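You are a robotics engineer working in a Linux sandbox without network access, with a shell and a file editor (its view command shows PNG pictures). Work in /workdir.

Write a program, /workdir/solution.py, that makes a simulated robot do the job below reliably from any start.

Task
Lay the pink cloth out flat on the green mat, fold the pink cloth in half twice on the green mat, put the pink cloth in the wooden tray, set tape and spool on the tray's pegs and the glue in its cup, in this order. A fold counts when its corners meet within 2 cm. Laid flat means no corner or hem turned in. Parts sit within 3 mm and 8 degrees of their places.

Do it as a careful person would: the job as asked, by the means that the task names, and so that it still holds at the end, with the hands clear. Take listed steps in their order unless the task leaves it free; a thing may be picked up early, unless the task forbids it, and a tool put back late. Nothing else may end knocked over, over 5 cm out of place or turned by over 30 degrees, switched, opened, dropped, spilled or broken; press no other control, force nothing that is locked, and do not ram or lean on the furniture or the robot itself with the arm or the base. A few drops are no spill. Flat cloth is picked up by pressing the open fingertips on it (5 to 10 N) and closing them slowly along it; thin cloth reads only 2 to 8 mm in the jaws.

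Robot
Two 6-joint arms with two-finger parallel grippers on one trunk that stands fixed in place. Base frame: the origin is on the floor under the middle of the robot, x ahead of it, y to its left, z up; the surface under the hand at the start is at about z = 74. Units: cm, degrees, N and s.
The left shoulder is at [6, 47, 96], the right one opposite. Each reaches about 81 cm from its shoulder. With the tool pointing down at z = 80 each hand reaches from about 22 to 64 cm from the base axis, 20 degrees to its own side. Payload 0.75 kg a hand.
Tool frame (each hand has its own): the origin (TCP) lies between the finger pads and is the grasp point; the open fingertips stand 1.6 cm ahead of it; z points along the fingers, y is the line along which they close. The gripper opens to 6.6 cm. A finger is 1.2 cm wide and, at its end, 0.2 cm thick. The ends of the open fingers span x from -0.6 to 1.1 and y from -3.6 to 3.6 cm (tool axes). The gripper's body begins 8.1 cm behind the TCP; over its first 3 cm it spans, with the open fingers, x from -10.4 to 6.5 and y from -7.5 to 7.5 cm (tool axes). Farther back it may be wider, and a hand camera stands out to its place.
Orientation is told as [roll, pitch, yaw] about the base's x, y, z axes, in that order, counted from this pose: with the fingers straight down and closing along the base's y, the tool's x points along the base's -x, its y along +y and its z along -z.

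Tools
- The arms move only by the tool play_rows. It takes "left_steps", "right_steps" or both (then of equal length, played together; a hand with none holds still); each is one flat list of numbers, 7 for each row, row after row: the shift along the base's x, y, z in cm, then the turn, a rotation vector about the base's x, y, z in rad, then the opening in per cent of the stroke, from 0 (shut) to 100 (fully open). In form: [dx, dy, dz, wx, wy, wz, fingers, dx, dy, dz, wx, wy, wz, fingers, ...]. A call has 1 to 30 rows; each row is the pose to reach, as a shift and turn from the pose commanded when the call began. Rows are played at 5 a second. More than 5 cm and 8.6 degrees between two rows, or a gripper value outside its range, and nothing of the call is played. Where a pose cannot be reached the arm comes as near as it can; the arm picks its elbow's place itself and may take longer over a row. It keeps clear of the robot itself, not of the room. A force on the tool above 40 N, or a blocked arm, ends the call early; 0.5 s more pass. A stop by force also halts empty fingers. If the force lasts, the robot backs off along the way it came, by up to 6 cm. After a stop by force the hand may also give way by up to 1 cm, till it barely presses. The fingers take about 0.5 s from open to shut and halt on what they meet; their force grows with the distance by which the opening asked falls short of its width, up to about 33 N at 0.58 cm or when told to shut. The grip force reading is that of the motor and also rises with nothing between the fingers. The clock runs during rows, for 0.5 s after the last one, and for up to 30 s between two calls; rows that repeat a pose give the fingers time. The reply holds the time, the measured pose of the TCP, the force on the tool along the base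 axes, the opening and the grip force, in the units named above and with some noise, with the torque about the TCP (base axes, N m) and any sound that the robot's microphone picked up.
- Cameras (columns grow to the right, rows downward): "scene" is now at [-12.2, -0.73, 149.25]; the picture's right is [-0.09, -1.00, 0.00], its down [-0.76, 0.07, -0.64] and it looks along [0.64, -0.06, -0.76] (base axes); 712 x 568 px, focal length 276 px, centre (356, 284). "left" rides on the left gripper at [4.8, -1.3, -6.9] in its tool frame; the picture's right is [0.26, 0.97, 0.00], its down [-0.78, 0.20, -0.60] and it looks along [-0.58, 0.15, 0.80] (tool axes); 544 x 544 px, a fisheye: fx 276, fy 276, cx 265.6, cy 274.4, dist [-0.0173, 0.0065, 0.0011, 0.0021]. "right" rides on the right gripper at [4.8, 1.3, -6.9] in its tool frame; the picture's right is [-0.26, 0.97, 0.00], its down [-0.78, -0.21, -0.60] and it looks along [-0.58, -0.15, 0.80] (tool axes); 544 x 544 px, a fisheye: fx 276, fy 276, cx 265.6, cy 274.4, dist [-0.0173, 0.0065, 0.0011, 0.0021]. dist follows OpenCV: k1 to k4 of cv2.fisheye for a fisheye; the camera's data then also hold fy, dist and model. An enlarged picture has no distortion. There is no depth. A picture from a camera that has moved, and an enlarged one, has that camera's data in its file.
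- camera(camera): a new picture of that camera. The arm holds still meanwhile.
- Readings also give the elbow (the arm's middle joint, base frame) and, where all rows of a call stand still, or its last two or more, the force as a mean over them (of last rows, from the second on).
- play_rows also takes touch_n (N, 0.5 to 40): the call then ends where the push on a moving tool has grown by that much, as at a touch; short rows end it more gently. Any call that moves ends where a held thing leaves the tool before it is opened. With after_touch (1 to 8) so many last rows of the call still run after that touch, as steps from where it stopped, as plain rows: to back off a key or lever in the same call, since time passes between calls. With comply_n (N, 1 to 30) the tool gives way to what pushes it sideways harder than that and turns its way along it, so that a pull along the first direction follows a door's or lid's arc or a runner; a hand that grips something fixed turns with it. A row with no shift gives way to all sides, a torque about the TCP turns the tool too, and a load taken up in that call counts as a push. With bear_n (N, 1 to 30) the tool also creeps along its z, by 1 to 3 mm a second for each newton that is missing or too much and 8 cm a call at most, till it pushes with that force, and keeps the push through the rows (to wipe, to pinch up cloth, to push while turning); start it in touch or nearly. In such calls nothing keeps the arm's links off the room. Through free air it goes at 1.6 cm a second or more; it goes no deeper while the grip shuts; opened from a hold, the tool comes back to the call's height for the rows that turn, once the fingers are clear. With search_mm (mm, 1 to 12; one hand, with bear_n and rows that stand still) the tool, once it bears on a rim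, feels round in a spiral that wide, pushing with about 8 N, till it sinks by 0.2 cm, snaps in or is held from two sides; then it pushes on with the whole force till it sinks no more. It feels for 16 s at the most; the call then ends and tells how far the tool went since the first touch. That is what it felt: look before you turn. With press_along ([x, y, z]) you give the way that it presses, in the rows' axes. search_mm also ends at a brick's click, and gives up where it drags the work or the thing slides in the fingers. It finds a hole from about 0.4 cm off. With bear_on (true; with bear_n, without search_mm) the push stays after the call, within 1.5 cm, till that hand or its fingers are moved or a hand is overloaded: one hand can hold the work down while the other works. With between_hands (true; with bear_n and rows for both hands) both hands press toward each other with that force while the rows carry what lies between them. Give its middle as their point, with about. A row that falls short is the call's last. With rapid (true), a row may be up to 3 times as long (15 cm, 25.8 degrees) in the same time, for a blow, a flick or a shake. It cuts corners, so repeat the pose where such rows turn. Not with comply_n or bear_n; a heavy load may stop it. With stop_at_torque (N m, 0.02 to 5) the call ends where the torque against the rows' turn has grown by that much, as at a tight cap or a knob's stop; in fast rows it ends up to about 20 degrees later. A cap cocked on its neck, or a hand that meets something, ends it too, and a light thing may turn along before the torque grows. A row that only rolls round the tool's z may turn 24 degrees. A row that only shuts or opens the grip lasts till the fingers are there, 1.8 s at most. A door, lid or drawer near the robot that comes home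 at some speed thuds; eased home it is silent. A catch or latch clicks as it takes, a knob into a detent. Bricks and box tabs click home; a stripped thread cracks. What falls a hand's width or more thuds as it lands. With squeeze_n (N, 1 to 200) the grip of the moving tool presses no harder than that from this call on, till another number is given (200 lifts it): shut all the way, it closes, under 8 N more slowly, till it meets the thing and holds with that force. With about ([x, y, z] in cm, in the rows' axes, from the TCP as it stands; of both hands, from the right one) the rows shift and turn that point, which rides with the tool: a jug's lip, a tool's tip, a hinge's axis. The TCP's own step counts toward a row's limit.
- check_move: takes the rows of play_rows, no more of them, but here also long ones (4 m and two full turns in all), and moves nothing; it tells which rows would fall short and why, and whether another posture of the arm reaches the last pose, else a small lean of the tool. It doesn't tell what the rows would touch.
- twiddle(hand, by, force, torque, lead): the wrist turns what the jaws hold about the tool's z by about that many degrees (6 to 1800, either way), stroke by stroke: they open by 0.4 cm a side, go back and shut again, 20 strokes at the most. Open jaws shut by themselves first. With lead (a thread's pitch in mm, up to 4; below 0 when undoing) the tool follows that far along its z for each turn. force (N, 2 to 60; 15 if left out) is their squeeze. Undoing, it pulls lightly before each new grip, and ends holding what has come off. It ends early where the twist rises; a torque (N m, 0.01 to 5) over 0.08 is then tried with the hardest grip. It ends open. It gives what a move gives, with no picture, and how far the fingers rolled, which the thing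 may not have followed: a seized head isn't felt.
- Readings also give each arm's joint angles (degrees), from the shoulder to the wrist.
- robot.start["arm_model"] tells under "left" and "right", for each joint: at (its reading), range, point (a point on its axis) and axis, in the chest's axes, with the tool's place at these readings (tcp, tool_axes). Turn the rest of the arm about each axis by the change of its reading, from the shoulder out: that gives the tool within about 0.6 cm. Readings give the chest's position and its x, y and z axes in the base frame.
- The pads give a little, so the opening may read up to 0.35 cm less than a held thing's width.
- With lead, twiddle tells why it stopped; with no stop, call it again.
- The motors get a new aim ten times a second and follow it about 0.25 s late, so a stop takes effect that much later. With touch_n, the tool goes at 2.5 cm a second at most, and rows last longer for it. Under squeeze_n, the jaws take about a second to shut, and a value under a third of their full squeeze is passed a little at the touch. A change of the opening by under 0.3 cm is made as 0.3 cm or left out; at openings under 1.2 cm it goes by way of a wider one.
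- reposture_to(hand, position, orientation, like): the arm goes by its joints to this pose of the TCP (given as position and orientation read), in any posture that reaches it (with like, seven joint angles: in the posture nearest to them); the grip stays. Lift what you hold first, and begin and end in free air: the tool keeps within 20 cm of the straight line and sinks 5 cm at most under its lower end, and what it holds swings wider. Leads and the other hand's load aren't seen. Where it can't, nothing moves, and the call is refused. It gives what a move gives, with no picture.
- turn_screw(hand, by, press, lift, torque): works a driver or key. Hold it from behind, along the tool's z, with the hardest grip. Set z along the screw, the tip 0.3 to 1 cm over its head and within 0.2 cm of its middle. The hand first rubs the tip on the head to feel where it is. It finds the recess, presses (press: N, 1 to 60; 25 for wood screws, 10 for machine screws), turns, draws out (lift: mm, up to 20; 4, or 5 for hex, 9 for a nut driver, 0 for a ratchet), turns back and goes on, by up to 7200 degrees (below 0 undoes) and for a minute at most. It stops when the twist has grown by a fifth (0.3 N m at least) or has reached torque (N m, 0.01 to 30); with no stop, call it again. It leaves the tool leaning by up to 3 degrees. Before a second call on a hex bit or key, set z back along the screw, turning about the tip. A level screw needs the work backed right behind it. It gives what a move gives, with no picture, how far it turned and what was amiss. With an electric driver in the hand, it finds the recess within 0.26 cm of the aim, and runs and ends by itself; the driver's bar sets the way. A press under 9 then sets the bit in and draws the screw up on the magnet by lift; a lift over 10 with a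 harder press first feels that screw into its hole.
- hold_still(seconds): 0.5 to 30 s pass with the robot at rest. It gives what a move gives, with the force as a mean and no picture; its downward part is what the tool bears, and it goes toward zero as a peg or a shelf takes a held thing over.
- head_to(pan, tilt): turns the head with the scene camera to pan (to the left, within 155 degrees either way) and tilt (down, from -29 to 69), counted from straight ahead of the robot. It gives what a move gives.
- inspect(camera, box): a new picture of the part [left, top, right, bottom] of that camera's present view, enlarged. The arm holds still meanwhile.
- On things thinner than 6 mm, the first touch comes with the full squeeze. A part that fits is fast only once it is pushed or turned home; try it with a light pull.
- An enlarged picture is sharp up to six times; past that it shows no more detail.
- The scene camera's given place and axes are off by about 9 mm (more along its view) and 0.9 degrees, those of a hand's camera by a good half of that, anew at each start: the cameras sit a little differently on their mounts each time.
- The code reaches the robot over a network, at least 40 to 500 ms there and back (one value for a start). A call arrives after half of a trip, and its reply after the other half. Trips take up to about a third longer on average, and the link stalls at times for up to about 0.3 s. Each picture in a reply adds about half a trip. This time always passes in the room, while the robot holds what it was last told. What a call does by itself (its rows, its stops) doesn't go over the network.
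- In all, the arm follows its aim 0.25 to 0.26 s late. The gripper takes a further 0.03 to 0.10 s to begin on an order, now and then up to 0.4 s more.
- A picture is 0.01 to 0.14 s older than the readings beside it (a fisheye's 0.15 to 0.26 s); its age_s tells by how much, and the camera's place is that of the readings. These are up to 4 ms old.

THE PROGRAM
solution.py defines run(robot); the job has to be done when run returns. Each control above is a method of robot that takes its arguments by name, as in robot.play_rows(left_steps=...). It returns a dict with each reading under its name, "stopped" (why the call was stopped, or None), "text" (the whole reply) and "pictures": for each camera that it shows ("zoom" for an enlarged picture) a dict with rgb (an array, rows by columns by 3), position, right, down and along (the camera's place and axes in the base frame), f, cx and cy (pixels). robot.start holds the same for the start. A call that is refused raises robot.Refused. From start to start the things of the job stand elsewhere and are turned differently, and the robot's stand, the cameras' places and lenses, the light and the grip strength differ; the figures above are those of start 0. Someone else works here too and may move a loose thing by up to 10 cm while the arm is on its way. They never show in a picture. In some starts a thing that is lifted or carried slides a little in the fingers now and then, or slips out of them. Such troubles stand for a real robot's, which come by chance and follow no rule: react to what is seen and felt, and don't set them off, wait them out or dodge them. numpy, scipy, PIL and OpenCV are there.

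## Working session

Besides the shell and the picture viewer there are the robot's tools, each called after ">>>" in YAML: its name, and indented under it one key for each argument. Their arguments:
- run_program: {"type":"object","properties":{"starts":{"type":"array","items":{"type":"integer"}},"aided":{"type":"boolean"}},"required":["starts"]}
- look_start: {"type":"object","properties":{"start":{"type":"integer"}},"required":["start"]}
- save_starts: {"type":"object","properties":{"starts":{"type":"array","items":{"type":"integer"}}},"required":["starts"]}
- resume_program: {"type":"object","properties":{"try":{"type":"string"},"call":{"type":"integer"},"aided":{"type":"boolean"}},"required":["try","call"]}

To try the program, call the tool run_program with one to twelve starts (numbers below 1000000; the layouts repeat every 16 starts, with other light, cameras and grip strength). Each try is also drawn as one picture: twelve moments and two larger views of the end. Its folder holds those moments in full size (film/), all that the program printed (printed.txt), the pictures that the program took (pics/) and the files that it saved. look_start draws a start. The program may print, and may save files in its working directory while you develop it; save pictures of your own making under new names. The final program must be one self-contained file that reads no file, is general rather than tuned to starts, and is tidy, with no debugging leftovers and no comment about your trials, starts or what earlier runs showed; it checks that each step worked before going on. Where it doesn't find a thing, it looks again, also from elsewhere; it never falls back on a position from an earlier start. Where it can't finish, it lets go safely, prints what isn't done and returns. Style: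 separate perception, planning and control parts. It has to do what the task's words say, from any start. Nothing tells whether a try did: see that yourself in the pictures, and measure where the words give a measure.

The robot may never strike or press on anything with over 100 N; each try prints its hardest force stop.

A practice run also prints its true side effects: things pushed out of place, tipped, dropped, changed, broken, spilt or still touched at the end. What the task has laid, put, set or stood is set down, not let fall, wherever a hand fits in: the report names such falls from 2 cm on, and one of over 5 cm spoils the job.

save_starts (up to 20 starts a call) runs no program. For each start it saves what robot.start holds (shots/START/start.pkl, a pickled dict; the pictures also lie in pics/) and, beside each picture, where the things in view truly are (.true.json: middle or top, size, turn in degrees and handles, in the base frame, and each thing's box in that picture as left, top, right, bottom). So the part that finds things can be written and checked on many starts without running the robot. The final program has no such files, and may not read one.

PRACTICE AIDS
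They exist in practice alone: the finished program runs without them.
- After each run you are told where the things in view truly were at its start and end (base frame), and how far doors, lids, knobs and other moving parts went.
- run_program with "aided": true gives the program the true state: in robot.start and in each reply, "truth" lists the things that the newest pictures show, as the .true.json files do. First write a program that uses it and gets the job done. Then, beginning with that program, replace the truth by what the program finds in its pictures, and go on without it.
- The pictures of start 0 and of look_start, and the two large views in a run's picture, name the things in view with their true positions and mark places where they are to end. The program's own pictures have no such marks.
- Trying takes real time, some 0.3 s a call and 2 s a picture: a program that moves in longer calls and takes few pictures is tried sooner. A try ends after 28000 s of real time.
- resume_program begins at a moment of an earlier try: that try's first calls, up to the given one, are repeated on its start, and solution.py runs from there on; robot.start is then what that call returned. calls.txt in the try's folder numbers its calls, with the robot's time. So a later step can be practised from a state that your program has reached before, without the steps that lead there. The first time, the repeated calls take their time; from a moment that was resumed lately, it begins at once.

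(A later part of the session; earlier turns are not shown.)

```bash
cd /workdir; ls; ls dev; wc -l src/*; cat src/10_base.py src/20_cloth_vision.py
```

```text
__pycache__
dev
old
pics
runs
shots
solution.py
src
start0
a1.py
a2.py
a3.py
a4.py
a5.py
a6.py
arch.py
b1.py
brief.py
build.sh
cam.py
e1.py
e2.py
e3.py
e4.py
f1.py
grid.py
h1.py
harness.py
hooks.py
last.sh
lib0.py
load.py
m1.py
mock.py
mont.py
mouths.py
p1.py
p2.py
queue
r1.py
r10.py
r11.py
r12.py
r13.py
r14.py
r2.py
r3.py
r4.py
r5.py
r6.py
r7.py
r8.py
r9.py
slides.py
src_118
src_119
t1.py
t2.py
t3.py
t4.py
t5.py
t6.py
t7.py
t8.py
t9.py
   298 src/10_base.py
   181 src/20_cloth_vision.py
   174 src/30_part_vision.py
   178 src/40_arm.py
   244 src/50_plan.py
    59 src/55_part_plan.py
   308 src/60_control.py
   324 src/70_spread.py
   189 src/75_fold.py
   125 src/90_parts.py
    33 src/95_job.py
  2113 total
"""Spread, fold and stow a cloth, then set tape, spool and glue on the tray's fittings.

Parts: geometry, perception, arm model, planning, control, and the steps of the job.
Units are cm, degrees and N in the base frame; joint angles are in radians.
"""
import copy
import itertools
import math
from typing import NamedTuple

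import cv2
import numpy as np
from scipy.optimize import least_squares
from scipy.spatial.transform import Rotation

SIDES = ("left", "right")
OTHER = {"left": "right", "right": "left"}
SIGN = {"left": 1.0, "right": -1.0}
UP = np.array([0.0, 0.0, 1.0])
DOWNWARD = [0, 0, -1]

TABLE_Z = 74.0
MAT_Z = 74.2
MAT_HALF = 23.0                  # the mat's lines are 2 cm apart and end 2 cm inside its edge
CLOTH = 35.0                     # the side of the square cloth
STROKE = 6.6
TIP_AHEAD = 1.6                  # from the TCP to the fingertips
TIP_CORNER_X = 0.93              # tool x of the fingertip corner that the hand camera sees
TIPS = np.array([0.35, 0.0, TIP_AHEAD])
TOOL_DOWN = np.diag([-1.0, 1.0, -1.0])


class Trouble(Exception):
    """A step did not go as planned and has to be looked at again."""


class Spoilt(Exception):
    """The cloth has lost its shape or place and has to be spread out afresh."""


# ======================================================================== geometry

def norm(v):
    return float(np.linalg.norm(v))


def unit(v):
    return np.asarray(v, float) / max(norm(v), 1e-9)


def wrap(angle, period=360.0):
    return (angle + period / 2) % period - period / 2


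def bearing(v):
    return math.degrees(math.atan2(v[1], v[0]))


def toward(angle):
    return np.array([math.cos(math.radians(angle)), math.sin(math.radians(angle))])


def cross2(a, b):
    return a[..., 0] * b[..., 1] - a[..., 1] * b[..., 0]


def at(xy, z):
    return np.array([xy[0], xy[1], z], float)


def turn(axes, angles):
    return Rotation.from_euler(axes, angles, degrees=True).as_matrix()


def turn_by(vector):
    return Rotation.from_rotvec(vector).as_matrix()


def turn_vector(matrix):
    return Rotation.from_matrix(matrix).as_rotvec()


class Frame(NamedTuple):
    """A place and heading on the table."""
    origin: np.ndarray
    yaw: float

    def to_base(self, local):
        return np.asarray(local, float) @ turn("z", self.yaw)[:2, :2].T + self.origin

    def to_local(self, xy):
        return (np.asarray(xy, float)[..., :2] - self.origin) @ turn("z", self.yaw)[:2, :2]


class View:
    """A picture with its camera's lens and pose."""

    def __init__(self, picture):
        self.rgb = np.ascontiguousarray(picture["rgb"])
        self.p = np.array(picture["position"], float)
        axes = np.array([picture["right"], picture["down"], picture["along"]], float).T
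        self.R = Rotation.from_matrix(axes).as_matrix()
        self.f = float(picture["f"])
        self.centre = np.array([picture["cx"], picture["cy"]], float) - 0.5
        fisheye = picture.get("model") == "fisheye"
        self.lens = [*np.asarray(picture["dist"], float)[::-1], 1.0] if fisheye else None

    def posed(self, p, R):
        view = copy.copy(self)
        view.p, view.R = p, R
        return view

    def rays(self, pixels):
        m = (np.asarray(pixels, float) - self.centre) / self.f
        radius = np.maximum(np.linalg.norm(m, axis=-1, keepdims=True), 1e-9)
        angle = np.arctan(radius)
        if self.lens is not None:
            for _ in range(8):
                angle = radius / np.polyval(self.lens, angle * angle)
        return np.concatenate([m / radius * np.sin(angle), np.cos(angle)], -1) @ self.R.T

    def on_level(self, pixels, z):
        rays = self.rays(pixels)
        return (self.p + rays * ((z - self.p[2]) / np.minimum(rays[..., 2:], -1e-3)))[..., :2]

    def pixels(self, points):
        q = (np.asarray(points, float) - self.p) @ self.R
        if self.lens is None:
            return q[..., :2] / np.maximum(q[..., 2:], 1e-3) * self.f + self.centre
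        radius = np.maximum(np.linalg.norm(q[..., :2], axis=-1, keepdims=True), 1e-9)
        angle = np.arctan2(radius, q[..., 2:])
        return q[..., :2] / radius * angle * np.polyval(self.lens, angle * angle) * self.f + self.centre

    def shows(self, points):
        """Which points lie within the picture, and within a fisheye's circle."""
        pixels = self.pixels(points)
        inside = np.all((pixels > 4) & (pixels < np.array(self.rgb.shape[1::-1]) - 5), -1)
        return inside & (self.lens is None or np.linalg.norm(pixels - self.centre, axis=-1) < 1.05 * self.f)

    def sample(self, image, points):
        uv = self.pixels(points).astype(np.float32)
        return cv2.remap(image, uv[..., 0], uv[..., 1], cv2.INTER_LINEAR)


class TopView:
    """A square of one level, redrawn from above: far is up and left is left."""

    def __init__(self, view, centre, half, z, cell=0.1):
        self.corner, self.cell = np.asarray(centre[:2], float) + half, cell
        steps = np.arange(int(2 * half / cell)) * cell
        x, y = np.meshgrid(self.corner[0] - steps, self.corner[1] - steps, indexing="ij")
        self.points = np.stack([x, y, np.full_like(x, z)], -1)
        self.rgb = view.sample(view.rgb, self.points)

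    def to_base(self, pixels):
        return self.corner - np.asarray(pixels, float)[..., ::-1] * self.cell

    def to_pixels(self, xy):
        return ((self.corner - np.asarray(xy, float)[..., :2]) / self.cell)[..., ::-1]


# ======================================================================== perception: mat and fingers

def colour_mask(rgb, hues, saturation, value, blur=1.0):
    """Pixels with a hue (0 to 180, may wrap round) in this range and enough colour and light."""
    h, s, v = cv2.split(cv2.cvtColor(cv2.GaussianBlur(rgb, (0, 0), blur), cv2.COLOR_RGB2HSV))
    within = (h.astype(int) - hues[0]) % 180 <= (hues[1] - hues[0]) % 180
    return (within & (s >= saturation) & (v >= value)).astype(np.uint8)


def disc(size):
    return cv2.getStructuringElement(cv2.MORPH_ELLIPSE, (size, size))


def largest_contour(mask):
    contours, _ = cv2.findContours(mask, cv2.RETR_EXTERNAL, cv2.CHAIN_APPROX_NONE)
    return max(contours, key=cv2.contourArea) if contours else None


def mat_mask(rgb):
    return cv2.morphologyEx(colour_mask(rgb, (66, 95), 45, 35, 1.5), cv2.MORPH_CLOSE, disc(5))


def line_points(rgb):
    """Points on the mat's bright lines, with the lines' directions, in pixels."""
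    light = np.log(cv2.GaussianBlur(rgb[..., :2].astype(np.float32).sum(2), (0, 0), 1.3) + 8)
    gx, gy = (cv2.Sobel(light, cv2.CV_32F, *order) / 8 for order in ((1, 0), (0, 1)))
    xx, xy, yy = (cv2.Sobel(light, cv2.CV_32F, *order) / 4 for order in ((2, 0), (1, 1), (0, 2)))
    spread = np.hypot((xx - yy) / 2, xy)
    across, along = (xx + yy) / 2 - spread, (xx + yy) / 2 + spread
    angle = 0.5 * np.arctan2(-2 * xy, yy - xx)
    offset = -(gx * np.cos(angle) + gy * np.sin(angle)) / np.minimum(across, -1e-6)
    crest = (across < -0.008) & (np.abs(along) < -0.25 * across) & (np.abs(offset) < 0.55)
    v, u = np.nonzero(crest & (cv2.erode(mat_mask(rgb), disc(11)) > 0))
    keep = slice(None, None, max(1, len(u) // 2000))
    v, u = v[keep], u[keep]
    normal = np.c_[np.cos(angle[v, u]), np.sin(angle[v, u])]
    return np.c_[u, v] + normal * offset[v, u][:, None], normal[:, ::-1] * [1, -1]


def fit_grid(view, yaw, rough):
    """Camera pose from the mat's lines.

    Returns the camera's axes in the mat's frame, its place over the mat's middle modulo the
    2 cm pitch, and its height; None if too few lines fit. With rough, the given axes may be
    several degrees off.
    """
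    pixels, tangents = line_points(view.rgb)
    to_mat = turn("z", -yaw)
    rays = view.rays(pixels) @ to_mat.T
    planes = np.cross(rays, view.rays(pixels + tangents) @ to_mat.T)
    steep = rays[:, 2] < -0.4
    rays, planes = rays[steep], planes[steep] / np.linalg.norm(planes[steep], axis=1, keepdims=True)
    if len(rays) < 150:
        return None

    def slant(w):
        turned = planes @ turn_by(w).T
        return turned[:, :2][np.arange(len(turned)), np.abs(turned[:, :2]).argmin(1)]

    w = np.zeros(3)
    for scale in (0.1, 0.03) if rough else ():
        w = least_squares(lambda w: np.r_[slant(w), 0.3 * w], w, loss="cauchy", f_scale=scale).x
    straight = np.abs(slant(w)) < 0.12
    axis = np.abs((planes @ turn_by(w).T)[straight, :2]).argmax(1)
    rays = rays[straight]
    if min(axis.sum(), (1 - axis).sum()) < 50:
        return None
    weight = rays[:, 2] ** 2

    def slopes(w):
        turned = rays @ turn_by(w).T
        return turned[np.arange(len(rays)), axis] / -turned[:, 2]

    def misses(x):
        return wrap(x[5] * slopes(x[:3]) + x[3:5][axis] + 1.0, 2.0) * weight

    height = view.p[2] - MAT_Z
    heights = height + np.arange(-1.0, 1.0, 0.015) * (2.5 + 0.03 * height)
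    waves = np.exp(1j * np.pi * heights[:, None] * slopes(w)) * weight
    sums = np.stack([waves[:, axis == k].sum(1) for k in (0, 1)], 1)
    best = np.abs(sums).sum(1).argmax()
    x = np.r_[w, 1.0 - np.angle(sums[best]) / np.pi, heights[best]]
    for scale in (0.2, 0.05):
        x = least_squares(misses, x, loss="cauchy", f_scale=scale).x
    if np.mean(np.abs(misses(x)) / weight < 0.15) < 0.8:
        return None
    return turn_by(x[:3]) @ to_mat @ view.R, x[3:5], x[5]


def find_mat(view):
    """The mat's frame, from its far and side edges: the robot may hide the near one."""
    top = TopView(view, (50.0, 0.0), 60.0, MAT_Z, 0.15)
    contour = largest_contour(cv2.morphologyEx(mat_mask(top.rgb), cv2.MORPH_OPEN, disc(15)))
    if contour is None or cv2.contourArea(contour) * top.cell ** 2 < 1.5 * MAT_HALF ** 2:
        return None
    edge = top.to_base(contour[:, 0]).astype(np.float32)
    box = cv2.boxPoints(cv2.minAreaRect(edge))
    axes = Frame(np.zeros(2), wrap(bearing(box[1] - box[0]), 90.0))
    local = axes.to_local(edge)
    middle = [local[:, 0].max() - MAT_HALF, (local[:, 1].max() + local[:, 1].min()) / 2]
    return Frame(axes.to_base(middle), axes.yaw)


def locate_on_mat(view, mat):
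    """The view with the camera pose that the mat's lines and edges give, or None."""
    fit = fit_grid(view, mat.yaw, rough=True)
    if fit is None:
        return None
    R, phase, height = fit
    guess = mat.to_local(view.p)
    guess = guess + wrap(phase - guess, 2.0)
    pixels = np.mgrid[4:view.rgb.shape[1]:4, 4:view.rgb.shape[0]:4].reshape(2, -1).T
    green = mat_mask(view.rgb)[pixels[:, 1], pixels[:, 0]] > 0
    lit = green | (view.rgb[pixels[:, 1], pixels[:, 0]].max(1) > 45)
    ground = view.posed(at(guess, height), R).on_level(pixels[lit], 0.0)
    shifts = np.array(list(itertools.product((-4.0, -2.0, 0.0, 2.0, 4.0), repeat=2)))
    wrong = [np.sum((np.abs(ground + s).max(1) < MAT_HALF) != green[lit]) + 3 * s @ s for s in shifts]
    place = mat.to_base(guess + shifts[np.argmin(wrong)])
    return view.posed(at(place, MAT_Z + height), turn("z", mat.yaw) @ R)


def find_fingertips(view):
    """Pixels of the two open fingertips' corners; the view is posed in the tool frame."""
    light = np.log(cv2.GaussianBlur(view.rgb[..., 1], (0, 0), 0.8).astype(np.float32) + 12)
    light = np.clip((light - 2.4) * 80, 0, 255).astype(np.uint8)
    tips = []
    for sign in (-1, 1):
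        corner = np.array([TIP_CORNER_X, sign * STROKE / 2, TIP_AHEAD])
        start = view.pixels(corner).round().astype(int) - 55
        window = light[start[1]:start[1] + 110, start[0]:start[0] + 110]
        _, dark = cv2.threshold(window, 0, 1, cv2.THRESH_BINARY_INV + cv2.THRESH_OTSU)
        edge = largest_contour(dark)[:, 0] + start
        outward = unit(view.pixels(corner + [0.1, -0.05 * sign, 0.05]) - view.pixels(corner))
        reach = edge @ outward
        tips.append(edge[reach > reach.max() - 1.0].mean(0) + 1.5 * outward)
    return np.array(tips)


# ======================================================================== perception: cloth

CLOTH_Z = MAT_Z + 0.3


class Corner(NamedTuple):
    xy: np.ndarray
    inward: np.ndarray
    angle: float
    cut: float = 0.0             # how far beyond the outline it lies, where its tip is turned under


def cloth_mask(rgb):
    return cv2.morphologyEx(colour_mask(rgb, (156, 3), 45, 70), cv2.MORPH_OPEN, disc(3))


def wrinkle_map(top):
    """From 0 where the cloth's shade is even to 1 at wrinkles and at the edges of layers; NaN off the cloth."""
    inside = cv2.erode(cloth_mask(top.rgb), disc(7)).astype(np.float32)
    shade = np.log(top.rgb[..., 1:].mean(2, dtype=np.float32) + 10.0)
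    shade = cv2.GaussianBlur(shade * inside, (0, 0), 2.0) / np.maximum(cv2.GaussianBlur(inside, (0, 0), 2.0), 1e-3)
    return np.where(inside > 0, np.clip((np.hypot(*np.gradient(shade, top.cell)) - 0.05) / 0.12, 0.0, 1.0), np.nan)


class Outline:
    """The cloth's silhouette on the table, as evenly spaced points, counter-clockwise."""
    PITCH = 0.2

    def __init__(self, points, top):
        self.top, self.wrinkles = top, None
        if cv2.contourArea(points.astype(np.float32), oriented=True) < 0:
            points = points[::-1]
        loop = np.vstack([points, points[:1]])
        run = np.r_[0.0, np.cumsum(np.linalg.norm(np.diff(loop, axis=0), axis=1))]
        steps = np.arange(0.0, run[-1], self.PITCH)
        self.points = np.c_[np.interp(steps, run, loop[:, 0]), np.interp(steps, run, loop[:, 1])]
        self.area = cv2.contourArea(self.points.astype(np.float32))
        self.middle = cv2.minAreaRect(self.points.astype(np.float32))[0] * np.ones(2)

    def depth(self, xy):
        """How far inside the outline a point lies; below zero outside."""
        return cv2.pointPolygonTest(self.points.astype(np.float32), (float(xy[0]), float(xy[1])), True)

    def roughness(self, points, margin):
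        """The share of wrinkled cloth between these points and within a margin round them."""
        if self.wrinkles is None:
            self.wrinkles = wrinkle_map(self.top)
        ring = np.array([margin * toward(angle) for angle in range(0, 360, 45)])
        hull = cv2.convexHull(self.top.to_pixels(np.vstack([point + ring for point in points])).astype(np.int32))
        values = self.wrinkles[cv2.fillConvexPoly(np.zeros(self.wrinkles.shape, np.uint8), hull, 1) > 0]
        return float(np.nanmean(values)) if np.isfinite(values).any() else 1.0

    def legs(self, length):
        k = int(length / self.PITCH)
        return np.roll(self.points, -k, 0) - self.points, np.roll(self.points, k, 0) - self.points

    def angles(self, length):
        ahead, behind = self.legs(length)
        return np.degrees(np.arctan2(cross2(ahead, behind), (ahead * behind).sum(1))) % 360.0

    def corner_at(self, index):
        ahead = self.legs(3.5)[0][index]
        angle = self.angles(3.5)[index]
        return Corner(self.points[index], toward(bearing(ahead) + angle / 2), angle)

    def corners(self, widest=135.0):
        angles = (self.angles(1.2) + self.angles(2.6)) / 2
        least = np.min([np.roll(angles, k) for k in range(-10, 11)], 0)
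        return [self.corner_at(i) for i in np.nonzero((angles == least) & (angles < widest))[0]]

    def blunt_corners(self):
        """Corners whose tip is missing; each is put where its two long edges would meet."""
        polygon = cv2.approxPolyDP(cv2.convexHull(self.points.astype(np.float32)), 0.8, True)[:, 0].astype(float)
        edges = [(a, b) for a, b in zip(polygon, np.roll(polygon, -1, 0)) if norm(b - a) > 11.0]
        corners = []
        for (before, end), (start, after) in zip(edges, edges[1:] + edges[:1]):
            ahead, behind = unit(after - start), unit(before - end)
            xy = crossing((start, ahead), (end, behind), end)
            if 1.0 < -self.depth(xy) < 5.5 and cross2(ahead, behind) > 0.85:
                corners.append(Corner(xy, unit(ahead + behind), math.degrees(math.acos(ahead @ behind)), -self.depth(xy)))
        return corners

    def farthest(self, score):
        """The corner at the point with the highest score."""
        return self.corner_at(int(np.argmax(score(self.points))))

    def overhang(self, xy, back, outward):
        """How far a held corner stands out from the fingertips at this point, backward and outward; None if unseen."""
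        behind, beside = ((self.points - xy) @ np.array([back, outward]).T).T
        hem = (behind > 0.0) & (behind < 7.0) & (np.abs(beside + 0.2) < 0.7)
        corner = (behind > 0.0) & (behind < 7.0) & (np.abs(beside) < 4.5)
        return np.array([behind[hem].max(), beside[corner].max()]) if hem.any() else None

    def is_packet(self):
        """Whether it has about the area and the size of the cloth folded twice."""
        radius = cv2.minEnclosingCircle(self.points.astype(np.float32))[1]
        return 0.18 < self.area / CLOTH ** 2 < 0.29 and radius < 0.4 * CLOTH

    def holds(self, other, margin):
        """Whether nearly all of another outline lies within this one, but for a margin."""
        return np.mean([self.depth(point) < -margin for point in other.points[::5]]) < 0.15


def find_cloth(view, centre, half, z=CLOTH_Z):
    top = TopView(view, centre, half, z)
    contour = largest_contour(cloth_mask(top.rgb))
    if contour is None or cv2.contourArea(contour) * top.cell ** 2 < 40.0:
        return None
    return Outline(top.to_base(cv2.approxPolyDP(contour, 1.0, True)[:, 0]), top)


class Hem(NamedTuple):
    """Two corners that look like the ends of one hem; the cloth lies to the left of the way between them."""
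    first: Corner
    second: Corner
    doubt: float


def find_hems(outline):
    hems = []
    for first, second in itertools.permutations(outline.corners() + outline.blunt_corners(), 2):
        chord = second.xy - first.xy
        outside = cross2(outline.points - first.xy, unit(chord)).max()
        slants = (wrap(bearing(first.inward) - bearing(chord) - 45.0),
                  wrap(bearing(second.inward) - bearing(chord) - 135.0))
        inside = -outline.depth(first.xy + chord / 2)
        if CLOTH - 11.0 < norm(chord) < CLOTH + 2.5 and max(outside, inside) < 4.5 and max(np.abs(slants)) < 45.0:
            doubt = (abs(norm(chord) - CLOTH) + outside + max(inside, 0.0) + sum(np.abs(slants)) / 15.0
                     + sum(abs(corner.angle - 90.0) / 15.0 + 0.8 * corner.cut for corner in (first, second)))
            hems.append(Hem(first, second, doubt))
    return sorted(hems, key=lambda hem: hem.doubt)


def hem_line(hem):
    """A point on a hem near its start, and the hem's direction; the corners themselves may be curled."""
    n = len(hem)
    if n < 40:
        return None
    return np.median(hem[12:min(45, n // 2)], 0), unit(hem[-n // 4:-n // 10].mean(0) - hem[n // 10:n // 4].mean(0))


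def crossing(first, second, default):
    if first is None or second is None or abs(cross2(first[1], second[1])) < 0.5:
        return default
    return first[0] + first[1] * cross2(second[0] - first[0], second[1]) / cross2(first[1], second[1])


class Sheet:
    """An outline taken as a rectangle: its corners are far left, near left, near right and far right."""
    DIAGONALS = np.array([[1, 1], [-1, 1], [-1, -1], [1, -1]])

    def __init__(self, outline, frame):
        self.outline = outline
        local = frame.to_local(outline.points)
        ends = np.array([np.argmax(local @ way) for way in self.DIAGONALS])
        hems = np.split(np.roll(outline.points, -ends[0], 0), (ends[1:] - ends[0]) % len(local))
        self.corners = np.array([crossing(hem_line(hems[k - 1][::-1]), hem_line(hems[k]), outline.points[ends[k]])
                                 for k in range(4)])
        chords = np.roll(self.corners, -1, 0) - self.corners
        self.middles = self.corners + chords / 2                  # left, near, right, far
        self.inwards = np.array([toward(bearing(chord) + 90.0) for chord in chords])
        self.sides = np.linalg.norm(chords, axis=1)
        self.diagonals = np.linalg.norm(self.corners[:2] - self.corners[2:], axis=1)
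        self.chamfers = np.array([-outline.depth(corner) for corner in self.corners])
        self.dents = np.array([((hem[15:-15] - middle) @ inward).max(initial=0.0)
                               for hem, middle, inward in zip(hems, self.middles, self.inwards)])
        self.extent = np.abs(local).max()
        self.cover = outline.area / CLOTH ** 2

    def flaw_as_open(self):
        """The worst departure from an open, flat cloth; up to 1 is good."""
        return max((1.0 - self.cover) / 0.05, (CLOTH - self.sides.min()) / 1.3, self.dents.max() / 1.3,
                   (CLOTH * math.sqrt(2) - self.diagonals.min()) / 1.8, self.chamfers.max() / 1.4)

    def flaw_as_folded(self, folds):
        """The worst departure from a cloth folded this often; a layer that misses its mate makes a side longer."""
        long = (self.sides > self.sides.mean()) & (folds == 1)
        excess = self.sides - np.where(long, CLOTH + 0.1, CLOTH / 2 - 0.4)
        return max(excess.max() / 1.0, -excess.min() / 1.8, abs(self.diagonals[0] - self.diagonals[1]) / 2.5,
                   self.dents.max() / 1.5, self.chamfers.max() / 1.8, abs(self.cover * 2 ** folds - 1.0) / 0.09)
```

```bash
cd /workdir; cat src/40_arm.py src/50_plan.py
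```

```text
# ======================================================================== arm model

class Place(NamedTuple):
    """Where a hand is to be: its fingertips, its front's heading, and the fingers' tilt to the front and left."""
    p: np.ndarray
    heading: float
    tilt: float = 0.0
    roll: float = 0.0

    def moved(self, shift):
        return self._replace(p=self.p + shift)

    def at_height(self, z):
        return self._replace(p=at(self.p, z))


class Arm:
    """Kinematics of one arm, and the errors of its readings as learnt from views of the mat."""

    # Joint zeros (6), give under gravity (3), base shift (3), camera shift (3) and turn (3).
    USUAL = np.r_[np.radians([0, 1.0, -1.2, 0, 0, 0, -0.6, 1.9, 0.0]), np.zeros(9)]
    SPREAD = np.r_[np.radians([1.5, 1, 1, 4, 3, 4, 0.3, 0.4, 0.3]), 1.5, 1.5, 0.3, 0.7, 0.7, 0.9,
                   np.radians([0.4, 0.4, 0.4])]
    FRICTION = np.radians([0.22, 0.68, 0.52, 0.3, 0.42, 0.28])
    WRIST_REACH = 58.3
    MOST_SPIN = 145.0

    def __init__(self, side, start):
        model = start["arm_model"][side]
        points = np.array(model["point"], float)
        self.shoulder = np.array(start["chest position"], float) + points[1]
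        self.upper, self.fore = norm(points[3] - points[1]), norm(points[5] - points[3])
        self.hand = norm(np.array(model["tcp"]) - points[5])
        self.side = side
        p, R = self.read_pose(start)
        camera = View(start["pictures"][side])
        self.mount_p, self.mount_R = R.T @ (camera.p - p), R.T @ camera.R
        self.errors = self.USUAL.copy()
        self.sightings, self.tip_rays = [], []

    def read_pose(self, reply):
        return (np.array(reply[self.side + "_position"], float),
                turn("xyz", reply[self.side + "_orientation"]) @ TOOL_DOWN)

    def forward(self, q):
        q = np.asarray(q, float)
        waist, upper, fore = q[..., 0], q[..., 1], q[..., 1] + q[..., 2]
        R = (Rotation.from_euler("ZY", np.stack([waist, fore], -1))
             * Rotation.from_euler("ZYZ", q[..., 3:])).as_matrix()
        out = self.upper * np.sin(upper) + self.fore * np.sin(fore)
        rise = self.upper * np.cos(upper) + self.fore * np.cos(fore)
        wrist = self.shoulder + np.stack([out * np.cos(waist), out * np.sin(waist), rise], -1)
        return wrist + self.hand * R[..., 2], R

    def inverse(self, p, R):
        wrist = p - self.hand * R[:, 2] - self.shoulder
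        a, b = self.upper, self.fore
        d = min(norm(wrist), a + b - 0.3)
        waist = math.atan2(wrist[1], wrist[0])
        upper = math.atan2(norm(wrist[:2]), wrist[2]) - math.acos((a * a + d * d - b * b) / (2 * a * d))
        elbow = math.pi - math.acos((a * a + b * b - d * d) / (2 * a * b))
        forearm = Rotation.from_euler("ZY", [waist, upper + elbow])
        return np.r_[waist, upper, elbow, (forearm.inv() * Rotation.from_matrix(R)).as_euler("ZYZ")]

    def deviation(self, q, errors):
        """True minus read joint angles."""
        fore = q[..., 1] + q[..., 2]
        hand = 8.0 * np.sin(fore + q[..., 4])
        elbow = self.fore * np.sin(fore) + hand
        shoulder = self.upper * np.sin(q[..., 1]) + elbow
        zero = np.zeros_like(hand)
        give = np.stack([zero, errors[6] * shoulder, errors[7] * elbow, zero, errors[8] * hand, zero], -1)
        return errors[:6] + give / 50.0

    def true_pose(self, q, errors=None):
        errors = self.errors if errors is None else errors
        p, R = self.forward(q + self.deviation(q, errors))
        return p + errors[9:12], R

    def camera_pose(self, q, errors):
        p, R = self.true_pose(q, errors)
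        return p + R @ (self.mount_p + errors[12:15]), R @ turn_by(errors[15:]) @ self.mount_R

    def joints_for(self, place):
        """The joint readings at which the hand truly is at this place."""
        R = self.rotation(place)
        q = self.inverse(place.p - R @ TIPS - self.errors[9:12], R)
        return q - self.deviation(q, self.errors)

    def joints_at(self, view):
        R = view.R @ self.mount_R.T
        return self.inverse(view.p - R @ self.mount_p, R)

    def corrected(self, view):
        return view.posed(*self.camera_pose(self.joints_at(view), self.errors))

    def learn_fingertips(self, view):
        in_tool = view.posed(self.mount_p, self.mount_R)
        self.tip_rays.append(in_tool.rays(find_fingertips(in_tool)))

    def learn(self, view, located):
        """Take in one picture whose true camera pose is known, and fit the errors anew."""
        self.sightings.append((self.joints_at(view), located.p, located.R))
        q, places, axes = (np.array(column) for column in zip(*self.sightings))
        tips = np.array([[TIP_CORNER_X, sign * STROKE / 2, TIP_AHEAD] for sign in (-1, 1)])
        rays = np.median(self.tip_rays, 0) if self.tip_rays else np.zeros((2, 3))

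        def misfit(x):
            errors = self.USUAL + x * self.SPREAD
            p, R = self.camera_pose(q, errors)
            tip_miss = np.cross(rays @ turn_by(errors[15:]).T, tips - self.mount_p - errors[12:15])
            return np.r_[(p - places).ravel() / 0.06, turn_vector(R @ axes.transpose(0, 2, 1)).ravel() / 0.002,
                         tip_miss.ravel() / 0.03, x]

        start = (self.errors - self.USUAL) / self.SPREAD
        self.errors = self.USUAL + least_squares(misfit, start, loss="soft_l1", f_scale=3.0).x * self.SPREAD

    def azimuth(self, p):
        return bearing(np.asarray(p[:2]) - self.shoulder[:2])

    def spin(self, p, heading):
        return wrap(heading - self.azimuth(p))

    def track(self, start, end, turning, count):
        """Joint readings along a straight way on which the hand turns by this much against the arm."""
        places = []
        for u in np.linspace(0.0, 1.0, count):
            p = start.p + u * (end.p - start.p)
            heading = self.azimuth(p) + self.spin(start.p, start.heading) + u * turning
            places.append(Place(p, heading, *(start[2:] + u * np.subtract(end[2:], start[2:]))))
        return np.unwrap([self.joints_for(place) for place in places], axis=0)

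    def way_round(self, start, end):
        """The turn from one heading to another that keeps the last joint within its range."""
        short = wrap(self.spin(end.p, end.heading) - self.spin(start.p, start.heading))
        last = self.track(start, end, short, 5)[-1, 5]
        return short if abs(last) <= math.pi else short + math.copysign(360.0, last)

    def allowed(self, place):
        """The place with the nearest heading that the wrist's last joint can take."""
        spin = np.clip(self.spin(place.p, place.heading), -self.MOST_SPIN, self.MOST_SPIN)
        return place._replace(heading=self.azimuth(place.p) + spin)

    def upright(self, place):
        """The place with the fingers turned straight down, and its heading kept as far as the last joint allows."""
        last = math.degrees(self.joints_for(place)[5])
        spin = wrap(self.spin(place.p, place.heading) + last) - last
        return Place(place.p, self.azimuth(place.p) + np.clip(spin, -self.MOST_SPIN, self.MOST_SPIN))

    def overreach(self, p, fingers):
        """How far the wrist would be beyond its reach with the fingers pointing this way."""
        wrist = p - (self.hand + TIP_AHEAD) * fingers - self.errors[9:12]
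        return np.linalg.norm(wrist - self.shoulder, axis=-1) - self.WRIST_REACH

    def rotation(self, place):
        """The tool's axes at a place, leaning outward by as much as the reach demands."""
        R = turn("ZYX", [place.heading, -place.tilt, place.roll]) @ TOOL_DOWN
        if self.overreach(place.p, R[:, 2]) <= 0:
            return R
        axis = at(toward(self.azimuth(place.p) - 90.0), 0.0)
        leans = turn_by(np.radians(np.arange(0.0, 85.0, 0.5))[:, None] * axis) @ R
        beyond = np.maximum(self.overreach(place.p, leans[:, :, 2]), 0.0)
        return leans[beyond.argmin()]

    def can_take(self, *places):
        """Whether the hand can go through these places with its wrist well within reach and range."""
        if self.overreach(places[0].p, turn("ZYX", [places[0].heading, -places[0].tilt, places[0].roll]) @ -UP) > 1.5:
            return False
        twist, bend, spin = np.degrees(np.unwrap([self.joints_for(place)[3:] for place in places], axis=0)).T
        return max(abs(twist)) < 110.0 and 14.0 < min(bend) and max(bend) < 120.0 and max(abs(spin)) < 168.0

    def level_tilt(self, p, heading):
        """The least tilt that reaches p with both fingertips equally high, or None."""
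        for tilt in sorted(range(-34, 45, 2), key=abs):
            if self.overreach(p, turn("ZY", [heading, -tilt]) @ -UP) <= -0.2:
                return float(tilt)
        return None


# ======================================================================== planning: cloth

PINCH_WIDTH = 6.2
ARCH_WIDTH = 2.4                 # the fingers close to this to raise an arch
BLADE_WIDTH = 4.2                # their opening while one of them slips under it
ARCH_BERTH = 5.5                 # from a corner to the arch
ARCH_INSET = 2.2                 # from the edge to the fingertips that raise it
PINCH_BERTH = 8.0                # a pinch that is nearer to a corner may leave it curled
BITE = 2.4                       # from the edge to the fingertips that hold it
TAIL = 2.0                       # from the corner, along the edge, to fingertips that hold it by its faces
LOOSE_TAIL = 3.0                 # the same at the corner of a flap, which may be curled
ASKEW_TAIL = 7.0                 # the same where a diagonal is to be missed, so that the other corners hang apart
LEAN = 45.0
SKIM = 0.35                      # how high over the floor a sliding finger is told to be


class Nook(NamedTuple):
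    """A corner of the cloth and one of its two edges: the way along that edge, and the way inward from it."""
    xy: np.ndarray
    along: np.ndarray
    inward: np.ndarray

    def point(self, along, depth):
        return self.xy + along * self.along + depth * self.inward


def nook_at(outline, corner, way, distance):
    """The edge that leaves a corner counter-clockwise (1) or clockwise (-1), as it runs at about this distance."""
    edge = np.roll(outline.points, -np.linalg.norm(outline.points - corner.xy, axis=1).argmin(), 0)[::way]
    lengths = np.linalg.norm(edge - corner.xy, axis=1)
    near, far = (edge[np.argmax(lengths > distance + k * PINCH_WIDTH / 2)] for k in (-1, 1))
    along = unit(far - near)
    return Nook(near + along * ((corner.xy - near) @ along), along, toward(bearing(along) + way * 90.0))


def near_nook(sheet, side):
    """The near corner of a rectangle on this hand's side, with its side edge."""
    near, far, edge = (1, 0, 0) if side == "left" else (2, 3, 2)
    return Nook(sheet.corners[near], unit(sheet.corners[far] - sheet.corners[near]), sheet.inwards[edge])


def standing_on(xy, heading, tilt):
    """The place at which the fingertips' lowest edge touches the mat at this point."""
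    edge = turn("ZY", [heading, -tilt]) @ TOOL_DOWN @ [0.55 * np.clip(tilt / 6.0, -1.0, 1.0), 0.0, 0.0]
    return Place(at(xy, MAT_Z) - edge, heading, tilt)


def plan_touch(arm, xy, heading):
    """The most upright place with both fingertips on the mat about this point, or None if it is out of reach."""
    tilt = arm.level_tilt(at(xy, MAT_Z + 3.0), heading)
    if tilt is None or abs(arm.spin(xy, heading)) > Arm.MOST_SPIN:
        return None
    return standing_on(xy, heading, tilt)


class Blade(NamedTuple):
    """A hand that is rolled over to one side, so that its lower finger can slide under the cloth."""
    arm: Arm
    heading: float
    roll: float

    def place(self, xy, height, width):
        """The hand's place with its lower fingertip this high over a point of the mat."""
        place = Place(at(xy, MAT_Z + height), self.heading, 0.0, self.roll)
        R = self.arm.rotation(place)
        return place.moved(R[:, 1] * np.sign(R[2, 1]) * width / 2 + 0.6 * abs(R[2, 0]) * UP)


def blade_toward(arm, way, roll):
    """The blade whose fingers point along this bearing."""
    return Blade(arm, way - math.copysign(90.0, roll), roll)


class Stroke(NamedTuple):
    """The way on which a blade's lower finger crosses the cloth's edge at this point, along a floor at this level."""
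    blade: Blade
    edge: np.ndarray
    inward: np.ndarray
    floor: float

    def slant(self):
        """Pushing straight out from its shoulder the arm would dig the finger in, so the way goes more across."""
        off = wrap(bearing(self.inward) - self.blade.arm.azimuth(self.edge))
        return math.copysign(np.clip(85.0 - abs(off), 0.0, 38.0), off)

    def point(self, depth):
        return self.edge + depth * toward(bearing(self.inward) + self.slant()) / math.cos(math.radians(self.slant()))

    def place(self, depth, height, width):
        return self.blade.place(self.point(depth), self.floor - MAT_Z + height, width)


class Grip(NamedTuple):
    """How a hand takes the cloth: it presses its open fingertips on it at stand, and closes them.

    With no blade that is a pinch. With one it only raises an arch in the edge; the blade then slips
    under the arch and along to the corner, and holds that by its faces, which leaves no crease.
    """
    side: str
    stand: Place
    cost: float = 0.0
    nook: Nook = None
    blade: Blade = None
    tail: float = TAIL

    def costing(self, more):
        return self._replace(cost=self.cost + more)


def cheapest(grips):
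    return min(filter(None, grips), key=lambda grip: grip.cost, default=None)


def plan_pinch(room, outline, nook, distance, inset=BITE, swings=(0, 180, 20, -20, 160, -160)):
    """The pinch that closes along a nook's edge, this far from its corner, or None."""
    def fingertips(shift):
        return [nook.point(distance + k * PINCH_WIDTH / 2, shift) for k in (-1, 1)]

    def depth(shift):
        return min(inset, *map(outline.depth, fingertips(shift)))

    arm, shift = room.arm, max(np.arange(1.0, 6.0, 0.1), key=lambda s: depth(s) - 0.1 * s)
    cost = 6.0 * outline.roughness([nook.xy, *fingertips(shift)], 1.0) + 3.0 * max(1.5 - depth(shift), 0.0)
    stands = [plan_touch(arm, nook.point(distance, shift), bearing(nook.inward) + swing) for swing in swings]
    return cheapest(Grip(arm.side, stand, cost + (abs(stand.tilt) + abs(arm.spin(stand.p, stand.heading)) / 4.0
                                                  + 8.0 * rank) / 40.0, nook)
                    for rank, stand in enumerate(stands) if stand and room.hand_clearance(stand, PINCH_WIDTH) > 0.3)


def plan_bite(room, outline, nook, berth=ARCH_BERTH, tail=TAIL, either_way=False):
    """The grip on a nook's edge by its faces, or None. The hand leans to its own side, unless either way will do."""
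    arch = plan_pinch(room, outline, nook, berth, ARCH_INSET, (0, 180, 15, -15, 165, -165))
    if arch is None or outline.depth(nook.point(berth, -3.0)) > -1.5:
        return None
    tail = next((t for t in np.arange(tail, berth, 0.3) if outline.depth(nook.point(t, BITE)) > 1.3), berth)
    own = -SIGN[arch.side]
    rolls = [own * LEAN, own * (LEAN - 9.0)] + [-own * LEAN, -own * (LEAN - 9.0), own * (LEAN - 15.0)] * either_way
    for swing, roll in itertools.product((0.0, 15.0, -15.0, 30.0, -30.0), rolls):
        blade = blade_toward(room.arm, bearing(nook.inward) + swing, roll)
        mouth, corner = blade.place(nook.point(berth, -2.0), 0.1, BLADE_WIDTH), blade.place(nook.point(tail, BITE), 0.6, 1.0)
        rising = [corner.moved(9.0 * u * UP)._replace(roll=(1.0 - u) * roll) for u in (0.3, 0.6, 1.0)]
        if (room.arm.can_take(corner, *rising) and room.arm.can_take(mouth)
                and min(room.hand_clearance(place, BLADE_WIDTH) for place in (mouth, corner)) > 0.3):
            return arch._replace(blade=blade, tail=tail).costing(abs(swing) / 30.0 + (LEAN - abs(roll)) / 20.0)
    return None


def leaning_apart(grip, berth):
    """The grip for a narrow strip, where the hands must lean apart; that makes the fingertips creep inward."""
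    return grip._replace(stand=standing_on(grip.nook.point(berth, ARCH_INSET - 0.6), bearing(grip.nook.inward), 33.0))


def corner_grips(room, outline, corner, tail, cost):
    """The best grip by the faces and the best pinch on each edge of a loose corner; a pinch may catch other layers."""
    def bite(way, berth):
        grip = plan_bite(room, outline, nook_at(outline, corner, way, berth), berth, tail, either_way=True)
        return grip and grip.costing(0.2 * (berth - ARCH_BERTH))

    def pinch(way, berth):
        grip = plan_pinch(room, outline, nook_at(outline, corner, way, berth), berth)
        return grip and grip.costing(4.0 + 0.5 * (PINCH_BERTH - berth))

    grips = [cheapest(bite(way, berth) for berth in {max(ARCH_BERTH, tail), ASKEW_TAIL}) for way in (1, -1)]
    grips += [cheapest(pinch(way, berth) for berth in (PINCH_BERTH, PINCH_BERTH - 2.0)) for way in (1, -1)]
    return [grip.costing(cost + max(corner.angle - 95.0, 0.0) / 20.0) for grip in grips if grip]


def heap_grips(room, outline, preferred):
    """Grips on a heap; smooth flaps that stand out cost least, as do those in the preferred direction."""
    def cost(corner):
        offset = corner.xy - outline.middle
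        return max(corner.angle - 70.0, 0.0) / 40.0 - 0.1 * norm(offset) - 0.2 * offset @ preferred

    corners = sorted(outline.corners(150.0), key=cost)[:5] or [outline.farthest(lambda p: -p[:, 0])]
    return [grip for corner in corners for grip in corner_grips(room, outline, corner, LOOSE_TAIL, cost(corner))]


def far_tip(outline, held):
    return outline.farthest(lambda p: np.linalg.norm(p - held, axis=1))


def tip_grips(room, outline, held, tail):
    """Grips on the corners of a trail that lie farthest from where it was held."""
    tip = far_tip(outline, held)
    corners = [tip] + [corner for corner in outline.corners() if norm(corner.xy - tip.xy) > 3.0]
    shortfalls = [norm(tip.xy - held) - norm(corner.xy - held) for corner in corners]
    return [grip for corner, short in zip(corners, shortfalls) if short < 4.0
            for grip in corner_grips(room, outline, corner, tail, 0.6 * short)]


def trailing_grips(room, outline, held, other):
    """Grips on the corners of a cloth laid down from two points; best is a neighbour of the corner still held."""
    along = unit(other - held)
    deepest = np.abs(cross2(along, outline.points - held)).max()
    grips = []
    for corner in outline.corners(155.0):
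        offset = corner.xy - held
        depth, beyond = abs(cross2(along, offset)), max(norm(offset) - CLOTH, 0.0)
        if norm(offset) > 17.0 and depth > 0.6 * deepest:
            cost = 0.2 * (offset @ along) + 0.6 * (deepest - depth) + 1.2 * beyond
            grips += corner_grips(room, outline, corner, ASKEW_TAIL if beyond > 2.0 else LOOSE_TAIL, cost)
    return grips


def open_ends(outline):
    """The hems that are likely to be whole ends, each with the bearing that it faces.

    The far end is where the hands let go last; unless the cloth is nearly open, its edge is a crease.
    """
    ends = [(wrap(bearing(hem.second.xy - hem.first.xy) - 90.0), hem) for hem in find_hems(outline) if hem.doubt < 11.0]
    return [(facing, hem) for facing, hem in ends if abs(facing) > 60.0 or outline.area > 0.85 * CLOTH ** 2]


def end_grips(rooms, outline):
    """The best pair of grips on the side hems at one end of the cloth, or None; the near end is preferred."""
    options = []
    for facing, hem in open_ends(outline):
        corners = [(hem.first, -1), (hem.second, 1)][::1 if abs(facing) > 60.0 else -1]
        awkward = np.interp(abs(facing), (20.0, 90.0, 160.0), (2.5, 5.0, 0.0))
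        bites, pinches = [], []
        for side, (corner, way) in zip(SIDES, corners):
            berth = max(ARCH_BERTH, 1.4 * corner.cut + 3.3)
            bites.append(plan_bite(rooms[side], outline, nook_at(outline, corner, way, berth), berth))
            berth = max(PINCH_BERTH, berth)
            pinches.append(plan_pinch(rooms[side], outline, nook_at(outline, corner, way, berth), berth))
        options += [(hem.doubt + awkward + extra + sum(grip.cost for grip in grips), grips)
                    for extra, grips in ((0.0, bites), (6.0, pinches))
                    if all(grips) and norm(grips[0].stand.p - grips[1].stand.p) > 20.5]
    return min(options, key=lambda option: option[0])[1] if options else None


def room_on_mat(mat, handy, half_size):
    """The middle, nearest to a handy point, for a thing that is to lie well within the mat."""
    room = MAT_HALF - 2.5 - np.asarray(half_size)
    return mat.to_base(np.clip(mat.to_local(handy), -room, room))


def sideways_place(side, p, heading, phase):
    """A hand that leans to its own side, and is turned about its fingers by phase, its top going forward."""
    R = turn("ZYX", [heading, 0.0, -SIGN[side] * LEAN]) @ TOOL_DOWN @ turn("z", -SIGN[side] * phase)
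    heading, pitch, roll = Rotation.from_matrix(R @ TOOL_DOWN).as_euler("ZYX", degrees=True)
    return Place(p, heading, -pitch, roll)
```

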